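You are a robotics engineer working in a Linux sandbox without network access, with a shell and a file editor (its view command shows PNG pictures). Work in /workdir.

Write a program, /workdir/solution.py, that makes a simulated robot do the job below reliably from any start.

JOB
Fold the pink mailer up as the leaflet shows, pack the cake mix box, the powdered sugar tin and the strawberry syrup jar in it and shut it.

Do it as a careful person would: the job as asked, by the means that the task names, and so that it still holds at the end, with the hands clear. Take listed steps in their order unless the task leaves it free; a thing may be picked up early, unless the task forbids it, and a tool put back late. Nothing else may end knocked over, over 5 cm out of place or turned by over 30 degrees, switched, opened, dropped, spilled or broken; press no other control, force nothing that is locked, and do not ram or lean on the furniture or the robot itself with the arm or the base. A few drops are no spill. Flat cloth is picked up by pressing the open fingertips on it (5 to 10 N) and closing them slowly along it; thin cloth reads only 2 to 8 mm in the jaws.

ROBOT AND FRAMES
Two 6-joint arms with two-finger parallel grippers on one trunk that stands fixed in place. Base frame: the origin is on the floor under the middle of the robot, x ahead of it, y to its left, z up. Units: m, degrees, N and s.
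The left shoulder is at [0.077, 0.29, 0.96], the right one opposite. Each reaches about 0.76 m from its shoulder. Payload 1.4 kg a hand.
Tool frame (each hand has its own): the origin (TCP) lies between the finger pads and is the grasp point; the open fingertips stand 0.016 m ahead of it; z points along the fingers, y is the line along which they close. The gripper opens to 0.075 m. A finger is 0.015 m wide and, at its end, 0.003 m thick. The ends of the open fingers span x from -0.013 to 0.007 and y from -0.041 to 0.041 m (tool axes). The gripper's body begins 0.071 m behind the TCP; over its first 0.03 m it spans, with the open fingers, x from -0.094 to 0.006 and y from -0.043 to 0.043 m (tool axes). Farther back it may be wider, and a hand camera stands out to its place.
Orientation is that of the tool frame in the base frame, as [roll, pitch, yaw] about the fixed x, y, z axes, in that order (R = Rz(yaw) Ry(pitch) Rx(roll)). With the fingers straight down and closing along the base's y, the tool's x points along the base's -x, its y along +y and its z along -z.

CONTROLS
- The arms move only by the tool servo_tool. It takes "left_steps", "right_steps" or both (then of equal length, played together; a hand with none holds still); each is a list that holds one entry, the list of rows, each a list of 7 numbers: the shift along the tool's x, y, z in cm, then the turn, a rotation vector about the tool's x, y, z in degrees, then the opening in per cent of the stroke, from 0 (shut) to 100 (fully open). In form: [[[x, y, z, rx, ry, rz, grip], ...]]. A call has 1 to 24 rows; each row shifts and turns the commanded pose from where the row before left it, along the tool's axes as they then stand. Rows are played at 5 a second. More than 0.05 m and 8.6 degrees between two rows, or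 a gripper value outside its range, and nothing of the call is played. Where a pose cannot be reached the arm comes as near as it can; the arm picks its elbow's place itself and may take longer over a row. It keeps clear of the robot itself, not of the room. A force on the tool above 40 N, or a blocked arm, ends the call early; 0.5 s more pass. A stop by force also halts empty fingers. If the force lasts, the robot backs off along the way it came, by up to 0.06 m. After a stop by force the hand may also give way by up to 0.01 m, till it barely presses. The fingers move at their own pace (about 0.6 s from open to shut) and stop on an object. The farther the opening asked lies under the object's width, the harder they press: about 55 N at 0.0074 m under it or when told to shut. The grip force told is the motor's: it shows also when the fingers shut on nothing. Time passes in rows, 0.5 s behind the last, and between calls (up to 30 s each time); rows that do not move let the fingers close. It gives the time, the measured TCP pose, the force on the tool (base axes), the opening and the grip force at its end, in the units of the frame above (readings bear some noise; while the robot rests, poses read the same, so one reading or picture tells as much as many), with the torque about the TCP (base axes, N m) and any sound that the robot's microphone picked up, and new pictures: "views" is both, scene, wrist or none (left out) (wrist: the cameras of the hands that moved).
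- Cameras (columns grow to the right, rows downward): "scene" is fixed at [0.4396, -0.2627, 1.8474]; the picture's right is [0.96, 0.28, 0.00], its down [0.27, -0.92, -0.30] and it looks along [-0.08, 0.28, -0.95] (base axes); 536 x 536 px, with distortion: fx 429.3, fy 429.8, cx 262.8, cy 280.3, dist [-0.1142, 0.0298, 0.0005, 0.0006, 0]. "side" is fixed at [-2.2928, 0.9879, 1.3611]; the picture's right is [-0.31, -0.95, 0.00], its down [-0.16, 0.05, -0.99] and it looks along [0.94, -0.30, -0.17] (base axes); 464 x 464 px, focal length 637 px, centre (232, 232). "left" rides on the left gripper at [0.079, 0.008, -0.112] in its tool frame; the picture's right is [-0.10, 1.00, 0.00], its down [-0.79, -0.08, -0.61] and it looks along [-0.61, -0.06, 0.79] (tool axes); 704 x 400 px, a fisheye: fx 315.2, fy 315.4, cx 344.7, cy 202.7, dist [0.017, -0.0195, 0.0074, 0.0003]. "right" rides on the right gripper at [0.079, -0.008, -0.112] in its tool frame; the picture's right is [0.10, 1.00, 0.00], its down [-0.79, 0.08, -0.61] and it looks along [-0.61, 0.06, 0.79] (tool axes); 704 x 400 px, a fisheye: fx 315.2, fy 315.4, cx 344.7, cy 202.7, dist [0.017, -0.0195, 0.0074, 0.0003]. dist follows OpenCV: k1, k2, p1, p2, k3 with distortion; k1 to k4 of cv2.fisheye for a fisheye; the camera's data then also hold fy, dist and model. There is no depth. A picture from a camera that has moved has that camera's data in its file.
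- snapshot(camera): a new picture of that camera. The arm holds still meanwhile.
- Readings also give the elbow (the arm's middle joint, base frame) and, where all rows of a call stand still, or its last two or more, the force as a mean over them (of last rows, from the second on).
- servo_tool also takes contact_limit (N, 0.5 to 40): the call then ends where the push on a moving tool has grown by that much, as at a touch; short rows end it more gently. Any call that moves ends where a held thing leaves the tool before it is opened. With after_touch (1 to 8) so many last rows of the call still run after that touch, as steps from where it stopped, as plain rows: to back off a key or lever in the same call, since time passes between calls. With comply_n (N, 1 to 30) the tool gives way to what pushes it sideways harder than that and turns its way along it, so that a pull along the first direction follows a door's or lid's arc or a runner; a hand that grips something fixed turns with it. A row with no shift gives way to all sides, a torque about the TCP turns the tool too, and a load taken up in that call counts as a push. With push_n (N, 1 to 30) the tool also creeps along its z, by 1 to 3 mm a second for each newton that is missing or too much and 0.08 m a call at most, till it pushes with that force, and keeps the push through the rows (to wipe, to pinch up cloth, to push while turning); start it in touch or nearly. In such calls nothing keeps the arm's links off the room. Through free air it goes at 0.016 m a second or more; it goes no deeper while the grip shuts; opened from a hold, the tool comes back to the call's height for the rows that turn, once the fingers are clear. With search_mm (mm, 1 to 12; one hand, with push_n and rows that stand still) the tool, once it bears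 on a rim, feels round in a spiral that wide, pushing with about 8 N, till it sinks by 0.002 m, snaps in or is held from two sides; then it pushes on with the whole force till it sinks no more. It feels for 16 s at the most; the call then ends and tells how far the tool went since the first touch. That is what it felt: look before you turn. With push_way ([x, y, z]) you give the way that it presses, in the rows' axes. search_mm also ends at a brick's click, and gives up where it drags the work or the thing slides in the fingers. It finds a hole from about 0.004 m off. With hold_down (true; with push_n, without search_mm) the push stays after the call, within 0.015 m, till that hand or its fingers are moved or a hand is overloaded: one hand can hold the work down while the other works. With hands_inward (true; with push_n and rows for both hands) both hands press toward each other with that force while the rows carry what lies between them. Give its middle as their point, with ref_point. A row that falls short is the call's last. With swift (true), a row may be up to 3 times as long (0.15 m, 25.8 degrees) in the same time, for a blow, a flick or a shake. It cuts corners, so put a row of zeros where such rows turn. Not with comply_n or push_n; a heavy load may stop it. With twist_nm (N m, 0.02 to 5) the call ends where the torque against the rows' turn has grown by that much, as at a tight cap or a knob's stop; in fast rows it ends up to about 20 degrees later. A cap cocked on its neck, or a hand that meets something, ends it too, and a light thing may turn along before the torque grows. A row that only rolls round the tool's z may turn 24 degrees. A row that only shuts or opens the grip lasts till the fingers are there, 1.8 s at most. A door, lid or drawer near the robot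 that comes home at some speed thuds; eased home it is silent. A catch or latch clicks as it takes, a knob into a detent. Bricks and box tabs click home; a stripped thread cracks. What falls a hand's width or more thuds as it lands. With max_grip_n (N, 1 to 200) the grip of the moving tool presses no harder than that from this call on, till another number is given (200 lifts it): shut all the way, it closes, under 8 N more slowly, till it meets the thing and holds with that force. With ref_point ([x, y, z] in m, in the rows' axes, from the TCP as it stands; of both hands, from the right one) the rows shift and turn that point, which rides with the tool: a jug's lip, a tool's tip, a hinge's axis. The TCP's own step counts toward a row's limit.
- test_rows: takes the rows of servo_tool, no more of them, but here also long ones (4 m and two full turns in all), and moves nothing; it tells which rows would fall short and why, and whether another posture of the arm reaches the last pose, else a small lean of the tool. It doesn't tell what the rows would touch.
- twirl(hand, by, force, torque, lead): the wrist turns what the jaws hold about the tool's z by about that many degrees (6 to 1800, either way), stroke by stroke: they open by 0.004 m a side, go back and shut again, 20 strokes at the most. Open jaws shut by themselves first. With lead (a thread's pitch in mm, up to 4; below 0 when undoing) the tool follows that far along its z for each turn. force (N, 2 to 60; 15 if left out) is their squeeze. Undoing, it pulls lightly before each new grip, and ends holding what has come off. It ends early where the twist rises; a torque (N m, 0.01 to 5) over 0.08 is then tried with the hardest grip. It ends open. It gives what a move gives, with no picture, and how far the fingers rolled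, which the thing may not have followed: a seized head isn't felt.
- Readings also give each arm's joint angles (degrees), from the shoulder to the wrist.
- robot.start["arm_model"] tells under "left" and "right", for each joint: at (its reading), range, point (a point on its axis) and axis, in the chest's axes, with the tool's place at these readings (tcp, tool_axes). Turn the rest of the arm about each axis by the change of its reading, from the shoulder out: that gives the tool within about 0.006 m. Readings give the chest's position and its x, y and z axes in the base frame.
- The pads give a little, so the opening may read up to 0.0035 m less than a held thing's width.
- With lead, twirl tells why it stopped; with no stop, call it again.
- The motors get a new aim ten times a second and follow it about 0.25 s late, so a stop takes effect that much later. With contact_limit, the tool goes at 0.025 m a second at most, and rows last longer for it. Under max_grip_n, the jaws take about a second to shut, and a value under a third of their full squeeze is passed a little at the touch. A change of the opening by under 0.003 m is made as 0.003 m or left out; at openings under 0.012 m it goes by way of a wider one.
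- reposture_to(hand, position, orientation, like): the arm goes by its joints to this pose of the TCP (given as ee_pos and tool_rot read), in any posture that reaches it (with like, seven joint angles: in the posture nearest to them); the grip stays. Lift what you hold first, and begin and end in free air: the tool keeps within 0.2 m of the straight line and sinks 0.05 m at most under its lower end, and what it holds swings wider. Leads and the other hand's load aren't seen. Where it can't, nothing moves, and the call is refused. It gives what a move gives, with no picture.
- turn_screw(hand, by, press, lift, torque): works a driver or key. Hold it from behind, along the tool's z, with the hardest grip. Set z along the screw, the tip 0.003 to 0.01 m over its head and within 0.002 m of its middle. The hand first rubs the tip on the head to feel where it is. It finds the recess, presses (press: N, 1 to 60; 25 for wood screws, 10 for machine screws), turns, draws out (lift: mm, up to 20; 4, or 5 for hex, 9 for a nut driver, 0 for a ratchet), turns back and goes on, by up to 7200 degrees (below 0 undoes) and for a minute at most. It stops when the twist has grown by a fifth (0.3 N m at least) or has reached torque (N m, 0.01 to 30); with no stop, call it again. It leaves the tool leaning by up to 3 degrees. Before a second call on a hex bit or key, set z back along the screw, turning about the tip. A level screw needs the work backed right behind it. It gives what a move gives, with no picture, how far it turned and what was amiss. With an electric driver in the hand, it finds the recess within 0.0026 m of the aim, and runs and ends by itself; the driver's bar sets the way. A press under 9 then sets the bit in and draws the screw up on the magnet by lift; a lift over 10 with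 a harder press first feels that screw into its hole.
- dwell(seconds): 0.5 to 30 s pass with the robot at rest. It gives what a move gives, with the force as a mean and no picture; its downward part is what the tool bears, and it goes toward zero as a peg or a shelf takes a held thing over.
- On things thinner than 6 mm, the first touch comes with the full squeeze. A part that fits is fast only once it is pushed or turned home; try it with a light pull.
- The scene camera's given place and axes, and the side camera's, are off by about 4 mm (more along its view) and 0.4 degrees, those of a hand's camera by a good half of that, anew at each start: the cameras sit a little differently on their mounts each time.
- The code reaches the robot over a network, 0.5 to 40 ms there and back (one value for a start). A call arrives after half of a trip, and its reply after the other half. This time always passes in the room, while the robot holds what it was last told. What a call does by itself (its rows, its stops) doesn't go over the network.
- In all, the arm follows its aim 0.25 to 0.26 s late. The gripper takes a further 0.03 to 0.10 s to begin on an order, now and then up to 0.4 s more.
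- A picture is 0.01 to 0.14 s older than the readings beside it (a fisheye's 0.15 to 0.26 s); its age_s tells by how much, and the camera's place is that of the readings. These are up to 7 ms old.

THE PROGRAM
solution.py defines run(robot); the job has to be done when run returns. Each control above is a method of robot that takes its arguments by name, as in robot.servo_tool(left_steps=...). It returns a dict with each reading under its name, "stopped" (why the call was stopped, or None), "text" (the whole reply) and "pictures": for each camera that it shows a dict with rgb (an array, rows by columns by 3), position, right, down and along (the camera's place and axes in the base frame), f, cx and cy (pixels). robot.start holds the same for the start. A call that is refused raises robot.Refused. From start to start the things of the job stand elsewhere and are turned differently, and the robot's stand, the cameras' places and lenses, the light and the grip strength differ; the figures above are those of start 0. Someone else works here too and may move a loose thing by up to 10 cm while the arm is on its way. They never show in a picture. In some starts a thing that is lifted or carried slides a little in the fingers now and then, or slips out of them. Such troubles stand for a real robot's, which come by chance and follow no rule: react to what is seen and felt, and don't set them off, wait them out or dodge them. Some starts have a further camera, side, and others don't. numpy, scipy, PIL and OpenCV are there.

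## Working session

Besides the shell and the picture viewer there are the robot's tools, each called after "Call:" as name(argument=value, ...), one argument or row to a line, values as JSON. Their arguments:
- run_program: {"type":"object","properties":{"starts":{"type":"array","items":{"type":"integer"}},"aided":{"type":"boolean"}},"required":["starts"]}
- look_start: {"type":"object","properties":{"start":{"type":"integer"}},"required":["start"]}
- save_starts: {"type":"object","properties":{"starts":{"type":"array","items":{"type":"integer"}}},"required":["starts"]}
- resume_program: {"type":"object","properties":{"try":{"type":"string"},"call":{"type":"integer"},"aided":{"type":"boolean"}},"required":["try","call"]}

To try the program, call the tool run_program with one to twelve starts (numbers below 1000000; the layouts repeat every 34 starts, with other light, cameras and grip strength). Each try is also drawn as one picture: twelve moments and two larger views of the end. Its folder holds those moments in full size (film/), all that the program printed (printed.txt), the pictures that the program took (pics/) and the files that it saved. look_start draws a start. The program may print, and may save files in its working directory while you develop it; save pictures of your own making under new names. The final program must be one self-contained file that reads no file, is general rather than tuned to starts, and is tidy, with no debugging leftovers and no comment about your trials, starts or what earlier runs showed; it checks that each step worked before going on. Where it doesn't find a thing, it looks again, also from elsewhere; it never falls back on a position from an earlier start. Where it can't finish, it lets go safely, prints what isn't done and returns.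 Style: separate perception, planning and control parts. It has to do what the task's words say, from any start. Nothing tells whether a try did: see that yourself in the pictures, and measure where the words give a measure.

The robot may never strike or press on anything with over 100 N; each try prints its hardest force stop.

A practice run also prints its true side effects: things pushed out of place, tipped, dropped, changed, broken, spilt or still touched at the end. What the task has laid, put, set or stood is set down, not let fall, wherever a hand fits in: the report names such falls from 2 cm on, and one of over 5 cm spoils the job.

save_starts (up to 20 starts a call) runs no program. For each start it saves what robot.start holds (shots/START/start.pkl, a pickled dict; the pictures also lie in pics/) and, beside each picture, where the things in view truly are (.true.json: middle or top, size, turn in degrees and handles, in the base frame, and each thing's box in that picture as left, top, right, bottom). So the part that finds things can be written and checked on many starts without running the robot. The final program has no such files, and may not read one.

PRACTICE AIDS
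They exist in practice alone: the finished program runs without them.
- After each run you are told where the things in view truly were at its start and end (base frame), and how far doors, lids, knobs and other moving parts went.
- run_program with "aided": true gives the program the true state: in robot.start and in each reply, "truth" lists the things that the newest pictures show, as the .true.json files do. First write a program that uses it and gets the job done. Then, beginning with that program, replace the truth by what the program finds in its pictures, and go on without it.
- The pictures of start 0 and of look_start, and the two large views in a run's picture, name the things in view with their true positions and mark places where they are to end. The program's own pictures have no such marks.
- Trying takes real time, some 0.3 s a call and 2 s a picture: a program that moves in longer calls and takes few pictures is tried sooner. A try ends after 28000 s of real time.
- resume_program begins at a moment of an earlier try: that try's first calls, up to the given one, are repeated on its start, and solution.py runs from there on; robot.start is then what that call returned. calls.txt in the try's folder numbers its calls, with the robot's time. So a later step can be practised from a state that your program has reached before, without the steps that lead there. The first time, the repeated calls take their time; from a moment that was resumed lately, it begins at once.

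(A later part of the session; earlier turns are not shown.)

```bash
cd /workdir; cat src/g_steps.py
```

```text
# ---------------------------------------------------------------------------------------------
# Planning: the moves of each step
# ---------------------------------------------------------------------------------------------

CREASE_MOMENT = {'front': 300, 'back ear': 90, 'inner': 170, 'wing': 100, 'lid': 270, 'flap': 250}     # N mm
WALL_LEAN = 34


def kind(name):
    return name if isinstance(name, str) else name[0]


def pinch_lift_ways(mailer, name, along, camera, lean, top):
    """Open jaws across a flat panel: hover, set down, and roll about the inner tip to `top` degrees."""
    E, length = mailer.crease(name), PANELS[name].length
    inner = -1 if camera == 0 else 1
    width = min(OPEN, length + 11)
    touch = (name,)
    down = way(E, (along, width - length - 7, CARD + 6 * abs(sin(lean))), camera, (lean, -2), width, inner, touch=touch)
    pivot = E @ shift(along, width - length - 7, CARD)
    rolled = [replace(down, pose=pivot @ frame(rx(-a)) @ inverse(pivot) @ down.pose, angles={name: a}) for a in (0, top / 2, top)]
    return [down.moved(E, z=45), down] + [w.pressing(E, (0, 0, -n)) for w, n in zip(rolled, (20, 20, 14))]


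def pinch_lift_options(mailer, name, places, tops):
    return [(0.004 * abs(lean) + 0.015 * (tops[0] - top) + 0.02 * k, hand, pinch_lift_ways(mailer, name, along, camera, lean, top), top)
            for hand, camera, lean, top, (k, along) in product(HANDS, (0, 180), (0, 15, -15, 30, -30), tops, enumerate(places))]


def scoop_ways(mailer, name, along, camera, lean, last):
    """The inner face of one finger comes down outside a lifted panel's edge and folds it to `last` degrees."""
    E, length, first = mailer.crease(name), PANELS[name].length, mailer.angle(name)
    outer = 1 if camera == 0 else -1
    force = CREASE_MOMENT[kind(name)] / length
    ways = []
    for a in np.linspace(first, last, 9):
        radius = length - np.interp(a, [10, 60, 90], [1, 10, 15])
        behind = a - np.interp(a, [10, 25, 60, 90], [5, 10, 4, 1.5])
        w = way(E, (along, -radius * cos(behind), CARD / 2 + radius * sin(behind)), camera,
                (lean, -np.interp(a, [10, 60, 120, 160], [15, 15, 5, 0])), np.interp(a, [10, 60, 90], [45, 35, 24]),
                outer, angles={name: a}, touch=(name,))
        inward, onward = np.interp(a, [10, 50, 80], [1.2, .8, 0]) * force, (a > first) * np.interp(a, [130, 150], [0.9, 2 if name == 'front' else 1]) * force
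        ways.append(w.pressing(E, (0, inward * cos(a) + onward * sin(a), onward * cos(a) - inward * sin(a))))
    return [ways[0].moved(E, y=-13, z=50), ways[0].moved(E, y=-13)] + ways


def hold_options(mailer, hand, places, states, press):
    """Shut fingertips that press on the card at one of the places while the creases pass through `states`."""
    options = []
    toward = np.degrees(np.arctan2(*apply(inverse(mailer.pose), MOUNT[hand])[1::-1]))
    leans = [(0, 0)] + list(product((22, 40), (0, 35, -35, 70, -70, 105, -105)))
    for (k, place), (tilt, side), camera in product(enumerate(places), leans, (0, 50, -50, 95, -95)):
        if tilt > 30 and abs(wrap(side - camera)) > 125:
            continue
        lean = tilt * cos(toward + side), tilt * sin(toward + side)
        down = way(mailer.pose, (*place, CARD + 4 * sin(tilt)), toward + camera, lean, touch=('base',))
        options.append((0.004 * tilt + 0.05 * k, hand, [down.moved(mailer.pose, z=45), down.pressing(mailer.pose, (0, 0, -press))] +
                        [replace(down, angles=s) for s in states]))
    return options


def scoop_plan(planner, name, places, last, holds, press):
    mailer = planner.mailer
    states = [{name: a} for a in (mailer.angle(name), 90, 120, last)]
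    workers = [(0.004 * abs(lean) + 0.02 * k, hand, scoop_ways(mailer, name, along, camera, lean, last), (along, camera, lean))
               for hand, camera, lean, (k, along) in product(HANDS, (0, 180), (0, 15, -15, 30, -30), enumerate(places))]
    helpers = {hand: hold_options(mailer, hand, holds, states, press) for hand in HANDS}
    return planner.best_pair(workers, helpers)


def touching(w, mailer, name, force=0.0):
    """The waypoint, shifted till its fingers just touch a panel's outer face, and pushing on it."""
    F = mailer.bent(w.angles).frames()[name]
    outline = np.array(PANELS[name].outline, np.float32)
    points = apply(inverse(F) @ w.pose, hand_points(w.width)[:2 * len(FINGER)])
    near = points[np.abs(points[:, 2]) < 45]
    beyond = np.array([-cv2.pointPolygonTest(outline, (float(x), float(y)), True) for x, y, _ in near])
    depth = (near[:, 2] - 1.2 * np.maximum(beyond, 0) ** 1.5).max()
    return w.moved(F, z=-depth).pressing(F, (0, 0, force))


def clamp_options(mailer, name, angle, places, states, height=45, width=50):
    """Jaws that come down astride a standing wall and hold it at `angle`."""
    W = mailer.crease(name) @ about(rx(90 - angle), (0, 0, CARD / 2))
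    options = {hand: [] for hand in HANDS}
    for hand, camera, lean, (k, along) in product(HANDS, (0, 180), (0, 15, -15, 30, -30, 42, -42), enumerate(places)):
        down = way(W, (along, 0, height), camera, (lean, 0), width, touch=(name,))
        shut = [replace(down, width=CARD, angles={name: angle, **s}) for s in states]
        options[hand].append((0.004 * abs(lean) + 0.04 * k, hand, [down.moved(W, z=60), down] + shut))
    return options


def front_ear_ways(mailer, side, wall, camera, swing, lean, last):
    """Shut fingers that sweep a front ear round, from behind its outer face."""
    name, M = ('front ear', side), mailer.pose
    ways = []
    for a in np.linspace(mailer.angle(name) - 8, last, 9):
        angles = {'front': wall, name: a}
        point = apply(inverse(M) @ mailer.bent(angles).frames()[name], (side * 151, -110, 0))
        w = way(M, point, 90 + side * (camera + swing * (a / last - 0.5)), (side * lean[0], lean[1]), angles=angles, touch=(name,))
        ways.append(touching(w, mailer, name, 2.0 * (a > mailer.angle(name))))
    return [ways[0].moved(M, y=-14, z=55), ways[0].moved(M, y=-14)] + ways + [ways[5].moved(M, z=55)]


def front_ear_plan(planner, side, wall, last):
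    mailer = planner.mailer
    workers = [(0.004 * np.hypot(*lean) + 0.001 * abs(camera - 90), hand, front_ear_ways(mailer, side, wall, camera, swing, lean, last))
               for camera, swing, lean in product((90, 120, 150, 180, 210), (0, 60), [(0, 0), (15, 0), (28, 0), (15, -15), (15, 15)])
               for hand in HANDS]
    states = [{('front ear', side): a} for a in (0, last)]
    return planner.best_pair(workers, clamp_options(mailer, 'front', wall, [-side * x for x in (45, 25, 65)], states))


def back_ear_options(mailer, side, hand, last):
    """Shut fingers that bend a standing back ear inward, from behind its outer face."""
    name, M = ('back ear', side), mailer.pose
    options = []
    for lean, tilt in product((0, 12, 24), (34, 26)):
        ways = []
        for a in np.linspace(mailer.angle(name) - 8, last, 6):
            point = apply(inverse(M) @ mailer.bent({name: a}).frames()[name], (side * 148, 110, 0))
            w = way(M, point, -90, (side * lean, -tilt), angles={name: a}, touch=(name,))
            ways.append(touching(w, mailer, name, 2.0 * (a > mailer.angle(name))))
        options.append((0.004 * lean + 0.01 * (34 - tilt), hand, [ways[0].moved(M, x=side * 12, y=-30, z=50), ways[0].moved(M, x=side * 12)] + ways))
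    return options


def crank_ways(mailer, side, spot, lean, stroke, back, splay, stop=92):
    """Jaws that take a standing back ear at `spot`. They first turn with it, so that the back wall rises
    by `stroke`, and then press it down to its stop while it pivots between them and the hand leans
    `back`. The ear is splayed, to keep the fingers off the front ear. Gives the waypoints of both parts."""
    name, M, first = ('back ear', side), mailer.pose, mailer.angle('back')
    ear = mailer.bent({name: 90}).frames()[name]
    point = apply(inverse(M) @ ear, (side * spot[0], spot[1], CARD / 2))
    start = way(M, point, -90, (0, lean), CARD, angles={name: 90, 'back': first}, touch=(name,))
    pad = np.array([-4, 0, 8])

    def turned(wall, out, slip=0.0):
        angles = {name: 90 - out, 'back': wall}
        pose = mailer.bent(angles).frames()[name] @ inverse(ear) @ start.pose @ about(ry(slip), pad)
        return replace(start, pose=pose, angles=angles)

    rise = []
    for t in np.linspace(0, 1, 5):
        w = turned(first + t * stroke, t * splay)
        rise.append(w.pressing(M, (0, 0, -6 * (t > 0)), apply(inverse(w.pose) @ M, (side * 90, 5, 0))))
    rest = stop - first - stroke
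    press = [turned(stop - rest + t * rest, splay, t * rest + t * t * back).pressing(M, (0, -2, -11), pad) for t in np.linspace(0, 1, 5)]
    opened = replace(start, width=40)
    return [opened.moved(M, y=-25, z=45), opened] + rise, press


def crank_options(mailer, hand, side):
    options = []
    for lean, end, back, splay in product(range(-6, 25, 3), (48, 45, 42), (0, 4, 8), (18, 23)):
        rise, press = crank_ways(mailer, side, (149, 101), lean, lean + end, back, splay)
        options.append((0.03 * max(60 - lean - end, 0) + 0.005 * (back + splay - 18), hand, rise + press, len(rise)))
    return options


def roll_ways(mailer, side, along, camera, lean, tilt, radius=26):
    """Shut fingers lift a side by its edge. Then the jaws part, and the inner finger rolls it over the
    ears, close to the rim so that the rim takes its share of the bend, and closes it against the outer one."""
    outer, rim, inner = ('outer', side), ('rim', side), ('inner', side)
    E, start = mailer.crease(outer), mailer.angle(inner) + mailer.angle(rim)
    touch = (outer, rim, inner)
    finger = -1 if camera == 0 else 1

    def state(wall, top):
        share = np.interp(top - start, [0, 24, 100, 170], [0, 12, 80, 85])
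        return {outer: wall, rim: share, inner: top - share}

    def spot(angles, r):
        return apply(inverse(E) @ mailer.bent(angles).frames()[inner], (side * (188 + r), side * along, 0))

    lift = []
    for wall, top, overlap, width in [(0, 0, 20, 0), (5, 14, 20, 0), (15, 27, 24, 0), (35, 27, 28, 10), (55, 26, 30, 30)]:
        angles = state(wall, start + top)
        edge, slope = spot(angles, 71), max(wall + start + top, 90 - tilt)
        overlap = min(overlap, (edge[2] - 6) / sin(slope))
        point = edge + overlap * np.array([0, cos(slope), -sin(slope)]) - (4 - width / 10) * np.array([0, sin(slope), cos(slope)])
        w = way(E, point, camera, (lean, -tilt), width, finger, angles=angles, touch=touch)
        lift.append(w.pressing(E, np.array([0, 1.4, 1.3 * cos(wall + 20)]) * (wall > 0)))
    for wall, top, r, back, force in [(72, start + 21, 38, 24, (1.3, 0)), (86, start + 18, radius, 16, (1.8, -1)),
                                      (90, start + 35, radius, 10, (3.8, -3)), (90, 75, radius, 4, (2.5, -4.5)),
                                      (90, 95, radius, 0, (1.2, -5))]:
        angles = state(wall, top)
        w = way(E, spot(angles, r), camera, (lean, -back), 52, finger, angles=angles, touch=touch)
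        lift.append(touching(w, mailer, inner).pressing(E, (0, *force)))
    close = []
    for t, (top, r, slack, down) in zip(np.linspace(0, 1, 5), [(115, 0, 10, 5), (135, 2, 7, 5), (148, 8, 4, 4), (156, 20, 3, 2), (160, 33, 3, 1)]):
        angles = state(90, top)
        point = spot(angles, radius + r) * (1 - t, 1, 1) + (t * side * 10, 0, 0)
        w = way(E, point, camera, (lean + t * (-side * WALL_LEAN - lean), 0), point[1] + 1.5 + slack, finger, angles=angles,
                touch=touch + (('front ear', side), ('back ear', side), 'palm'))
        close.append(w.pressing(E, (0, 0, -down)))
    return [lift[0].moved(E, y=-50, z=50), lift[0].moved(E, y=-16)] + lift, close + [astride(mailer, side, 18, 12), astride(mailer, side, 10, 12, 20)]


def astride(mailer, side, height, width, press=0):
    """Jaws on both faces of a rolled side, leaning clear of the lid; from low enough, the palm bears on the rim."""
    angles = {('outer', side): 90, ('rim', side): 90, ('inner', side): 90}
    w = way(mailer.pose, (side * 104.5, 10, height), -90, (0, -WALL_LEAN), width, angles=angles,
            touch=(*angles, ('front ear', side), ('back ear', side), 'palm'))
    return w.pressing(mailer.pose, (0, 0, -press), np.array([6., 0, -71])) if press else w


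def roll_options(mailer, side, hand):
    options = []
    for along, lean, tilt in product((0, -12), (18, 25, 32), (35, 28)):
        lift, close = roll_ways(mailer, side, side * along, 90 + side * 90, -side * lean, tilt)
        options.append((0.004 * abs(lean - 25) + 0.01 * (35 - tilt) - 0.004 * along, hand, lift + close, len(lift)))
    return options


# Where the goods stand in the box, and how far the hand leans away from the lid to set them there.
PLACES = {'tin': ((32, 28), (38, 42)), 'cake': ((-32, 4), (26, 32)), 'jar': ((37, -28), (21, 26))}
WEIGHT = {'cake': 1.9, 'tin': 0.8, 'jar': 1.0}       # N


def grasp_of(good, lean, tilt=0, skew=0):
    """Open jaws round a good that stands at the origin, across its width."""
    F = frame(rz(skew) @ ry(tilt), (0, 0, good.size[2] - np.interp(lean, [45, 60], [17, 13])))
    return way(F, (0, 2 + lean / 20, 0), -90, (0, -lean), min(OPEN, good.size[0] + 22), touch=(good.name, 'board'), room=6)


def set_at(grasp, pose, **changes):
    return replace(grasp, pose=pose @ grasp.pose, **changes)


def take_ways(grasp, source):
    down = set_at(grasp, source)
    return [down.moved(down.pose, z=-15).moved(source, z=50), down]


def pack_options(mailer, good):
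    """Ways that take a good from where it stands and set it in its place in the box."""
    (x, y), leans = PLACES[good.name]
    options = []
    for hand, lean, spin, skew in product(HANDS, leans, range(0, 360, 20 if good.round else 180), (0, 15, -15) if good.round else (0,)):
        grasp, source, target = grasp_of(good, lean), good.pose @ frame(rz(spin)), mailer.pose @ frame(rz(skew), (x, y, CARD))
        put = set_at(grasp, target, width=good.size[0] + 7, room=1, touch=tuple(PLACES))
        ways = take_ways(grasp, source) + [put.moved(target, y=-20, z=100), put.moved(target, y=-3, z=45), put]
        options.append((0.004 * abs(skew) + 0.02 * abs(lean - leans[0]), hand, ways, source, target))
    return options


def outside(points, edges):
    """How far points lie outside of an outline that is given by its lines."""
    return (points[..., :2] @ edges[:, :2].T + edges[:, 2]).max(-1)


def free_spots(planner, good, hand):
    """Poses on the table or the board, within the hand's easy reach, where a good may stand for a while."""
    board = next(b for b in planner.blocks if b.name == 'board')
    spots = np.array(list(product(range(280, 700, 20), range(-560, 560, 20), [TABLE])), float)
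    radial = np.degrees(np.arctan2(*(spots - MOUNT[hand]).T[1::-1]))
    rim = np.vstack([good.outline, (good.outline + np.roll(good.outline, 1, 0)) / 2])
    poses, worth = [], []
    for spin in (0,) if good.round else (0, 30, -30, 60, -60):
        turns = np.array([rz(a - 90 + spin) for a in radial])
        feet = spots[:, None] + (turns[:, :, :2] @ rim.T).transpose(0, 2, 1)
        on_board = -outside(apply(inverse(board.pose), spots), board.edges) - 35
        room = np.minimum(outside(apply(inverse(board.pose), feet), board.edges).min(1) - 12, -outside(spots, planner.table) - 25)
        room = np.minimum(np.maximum(room, on_board), outside(apply(inverse(planner.mailer.pose), feet), EDGES[0]).min(1) - 40)
        for b in planner.blocks:
            if b is not good and b is not board:
                room = np.minimum(room, outside(apply(inverse(b.pose), feet), b.edges).min(1) - 15)
        for k in np.flatnonzero(room > 0):
            poses.append(frame(turns[k], spots[k] + (0, 0, board.size[2] * (on_board[k] > 0))))
            worth.append(min(room[k], 25) - 0.15 * abs(np.linalg.norm(spots[k, :2] - MOUNT[hand][:2]) - 440) - 0.2 * abs(spin))
    chosen = []
    for k in np.argsort(worth)[::-1]:
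        if len(chosen) < 10 and all(max(np.divide(apart(poses[k], c), (45, 20))) > 1 for c in chosen):
            chosen.append(poses[k])
    return chosen


def fetch_plan(planner, good):
    """Ways that take a far good in whatever grasp reaches it, and set it down where it can be taken anew."""
    slants = [(0, 0)] if good.round else list(product((0, 8, -8, 15, -15, 20, -20), (0, 10, -10, 18, -18, 25, -25)))
    takes = {hand: [] for hand in HANDS}
    for hand, lean, spin, (tilt, skew) in product(HANDS, (0, 15, 30, 42, 50, 55, 60, 64), range(0, 360, 10 if good.round else 180), slants):
        grasp, source = grasp_of(good, lean, tilt, skew), good.pose @ frame(rz(spin))
        takes[hand].append((0.003 * lean + 0.025 * np.hypot(tilt, skew), hand, take_ways(grasp, source), source, grasp))
    for taken, value in sorted((planner.best(options, floor=-0.8) for options in takes.values()), key=lambda r: -r[1]):
        if not taken:
            break
        _, hand, ways, source, grasp = taken
        for spot in free_spots(planner, good, hand):
            options = []
            for spin in range(0, 360, 20 if good.round else 180):
                target = spot @ frame(rz(spin))
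                over, put = take_ways(replace(grasp, width=min(OPEN, good.size[0] + 14)), target)
                options.append((0, hand, [over, put.moved(target, z=25), put], target))
            option = planner.best(options, floor=0.3)[0]
            if option and planner.best(pack_options(planner.mailer, good.at(spot)), floor=0.4)[0]:
                return (0, hand, ways + option[2], source, option[3]), value
    return None, value


def wing_ways(mailer, side, swing, start, end, last=174, radius=47):
    """Shut fingertips sweep a wing forward and round onto the lid. They push low down, so that the lid gives little."""
    name, M, first = ('wing', side), mailer.pose, mailer.angle(('wing', side))
    ways = []
    for a in np.r_[first - 6, np.linspace(first + 15, last, 9)]:
        angles = {name: a, 'lid': mailer.angle('lid') + 7 * cos(a) * (a > first)}
        point = apply(inverse(M) @ mailer.bent(angles).frames()[name], (side * (97 + radius), 200, 0))
        lean = side * np.interp(a, [0, 70, 170], [start[0], 30, end[0]]), -np.interp(a, [15, 140], [start[1], end[1]])
        w = way(M, point, -90 - side * swing * np.clip(a / 140, 0, 1), lean, angles=angles, touch=(name, 'lid'))
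        ways.append(touching(w, mailer, name, CREASE_MOMENT['wing'] / radius * (a > first)))
    return [ways[0].moved(M, x=side * 45, y=12, z=25), ways[0].moved(M, y=12)] + ways + [ways[6].moved(M, x=side * 30, y=-25, z=30)]


def wing_plan(planner, side):
    mailer = planner.mailer
    workers = [(0.002 * abs(swing) + 0.005 * start[1], HANDS[side > 0], wing_ways(mailer, side, swing, start, end))
               for swing, start, end in product((0, 30, -30), ((25, 0), (35, 0), (35, 10), (42, 20)), ((25, 50), (10, 50)))]
    states = [{('wing', side): a} for a in (0, 90, 160)]
    return planner.best_pair(workers, clamp_options(mailer, 'front', mailer.angle('front'), [-side * x for x in (30, 55, 75)], states, 52, 24))


def twist_options(mailer):
    """Jaws that take the flap by its edge and turn it forward, while the lid stays where it is."""
    M, options = mailer.pose, []
    for (hand, side), along, skew, last, lid in product(zip(HANDS, (-1, 1)), (20, 50), (32, 42, 50), (90, 80, 70, 62), (4,)):
        def holding(angles, width=CARD):
            F = mailer.bent(angles).frames()['flap'] @ frame(rx(-90), (side * along, 336, CARD / 2))
            return way(F, (0, 0, -22), 90 - 90 * side, (side * skew, 0), width, angles=angles, touch=('flap',), room=8)

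        start = holding({'lid': mailer.angle('lid'), 'flap': mailer.angle('flap')}, 44)
        turned = [holding({'lid': lid, 'flap': a}).pressing(M, (0, 1, -4)) for a in np.linspace(12, last, 6)]
        back = holding({'lid': mailer.angle('lid'), 'flap': 0.56 * (last - 12)}, 44)
        ways = [start.moved(start.pose, z=-40), start] + turned + [back, back.moved(back.pose, z=-45)]
        options.append((0.003 * skew + 0.012 * (90 - last) + 0.002 * along, hand, ways))
    return options


def over_lid(mailer, along, skew, lid, flap, lean, slack, radius=45):
    """Jaws across the crease between lid and flap: one tip on the flap, the other `slack` off the lid."""
    angles = {'lid': lid, 'flap': flap}
    frames, F = mailer.bent(angles).frames(), mailer.pose @ frame(rx(lean))
    point = apply(frames['flap'], (along, 269.5 + radius, 0))
    width = apply(inverse(frames['lid']), point)[2] / -(frames['lid'][:3, 2] @ F[:3, 1]) + slack
    camera = 90 - 90 * np.sign(skew)
    return way(F, apply(inverse(F), point), camera, (skew, 0), width, int(cos(camera)), angles=angles, touch=('lid', 'flap'), room=5)


def flap_options(mailer):
    """The jaws fold the flap flat against the lid and then swing the lid down, so that the wings go in."""
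    M, first, options = mailer.pose, mailer.angle('flap'), []
    for (hand, side), along, skew in product(zip(HANDS, (-1, 1)), (10, 30), (26, 33, 40)):
        fold = [over_lid(mailer, side * along, side * skew, 0, first - 10, 0, 18)]
        for a, slack, force in [(first, 12, (-.5, -1.5)), (70, 11, (0, -5)), (92, 10, (1, -6)), (115, 8, (1.5, -6)),
                                (135, 6, (1, -5)), (152, 4, (0, -4)), (165, 3, (0, -3))]:
            fold.append(over_lid(mailer, side * along, side * skew, np.interp(a, [70, 115], [5, 0]), a, 0, slack).pressing(M, (0, *force)))
        swing = [over_lid(mailer, side * along, side * skew * (1 - a / 90), a, 174, a, 0) for a in (0, 12, 28, 44, 62, 47)]
        swing[:-1] = [w.pressing(M @ frame(rx(w.angles['lid'])), (0, -2 * (k > 0), -4)) for k, w in enumerate(swing[:-1])]
        free = Way(swing[-1].pose, OPEN, angles={'lid': 34, 'flap': 98}, touch=('lid', 'flap'), room=5)
        ways = [fold[0].moved(fold[0].pose, z=-35)] + fold + swing + [free, free.moved(free.pose, z=-65)]
        options.append((0.004 * skew + 0.002 * along, hand, ways))
    return options


def shut_options(mailer):
    """One fingertip brings the lid down, while the other one leads the flap in behind the front wall."""
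    M, first, options = mailer.pose, mailer.angle('lid'), []
    for (hand, side), along, skew in product(zip(HANDS, (-1, 1)), (10, 30), (0, 15, 30)):
        def on_lid(lid, flap, gap, press):
            """The lower tip stands `gap` off the flap."""
            angles = {'lid': lid, 'flap': flap, 'back': 91}
            frames = mailer.bent(angles).frames()
            upper = apply(inverse(M) @ frames['lid'], (side * along, 249, 0))
            lower = apply(inverse(M) @ frames['flap'], (side * along, 269.5 + np.interp(gap, [0, 20], [38, 12]), -gap))
            _, y, z = upper - lower
            F = M @ frame(rx(np.degrees(np.arctan2(z, y))), upper)
            w = way(F, (0, 0, 0), 90 - 90 * side, (side * skew, 0), np.hypot(y, z), -side, angles=angles, touch=('lid', 'flap'), room=4)
            return w.pressing(M, (0, 0, -press))

        ways = [on_lid(*state) for state in [(first - 8, 100, 14, 0), (first + 3, 102, 10, 0.5), (48, 117, 0, 1.5), (57, 117, 0, 2.2),
                                             (66, 115, 0, 2.5), (69, 103, 16, 2.5), (78, 96, 20, 2.5), (89, 90, 22, 3)]]
        options.append((0.004 * skew + 0.002 * along, hand, [ways[0].moved(M, z=35)] + ways + [ways[-1].moved(M, z=70)]))
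    return options


def drag_plan(planner, target, press):
    """Both hands press on the base and slide the mailer to the target pose."""
    mailer = planner.mailer
    motions = [blend(mailer.pose, target, t) @ inverse(mailer.pose) for t in np.linspace(0, 1, 5)]
    options = {}
    for hand, side in zip(HANDS, (-1, 1)):
        options[hand] = []
        for cost, _, (over, down) in hold_options(mailer, hand, [(side * 70, 0), (side * 45, 0), (side * 60, -30)], [], press):
            ways = [replace(down, pose=m @ down.pose, carry=m) for m in motions]
            options[hand].append((cost, hand, [over] + ways + [ways[-1].moved(target, z=45)]))
    first = []
    for _ in range(4):
        option = planner.best([o for o in options['right'] if all(o is not f for f in first)])[0]
        first += [option] if option else []
    return planner.best_pair(first, options)
```

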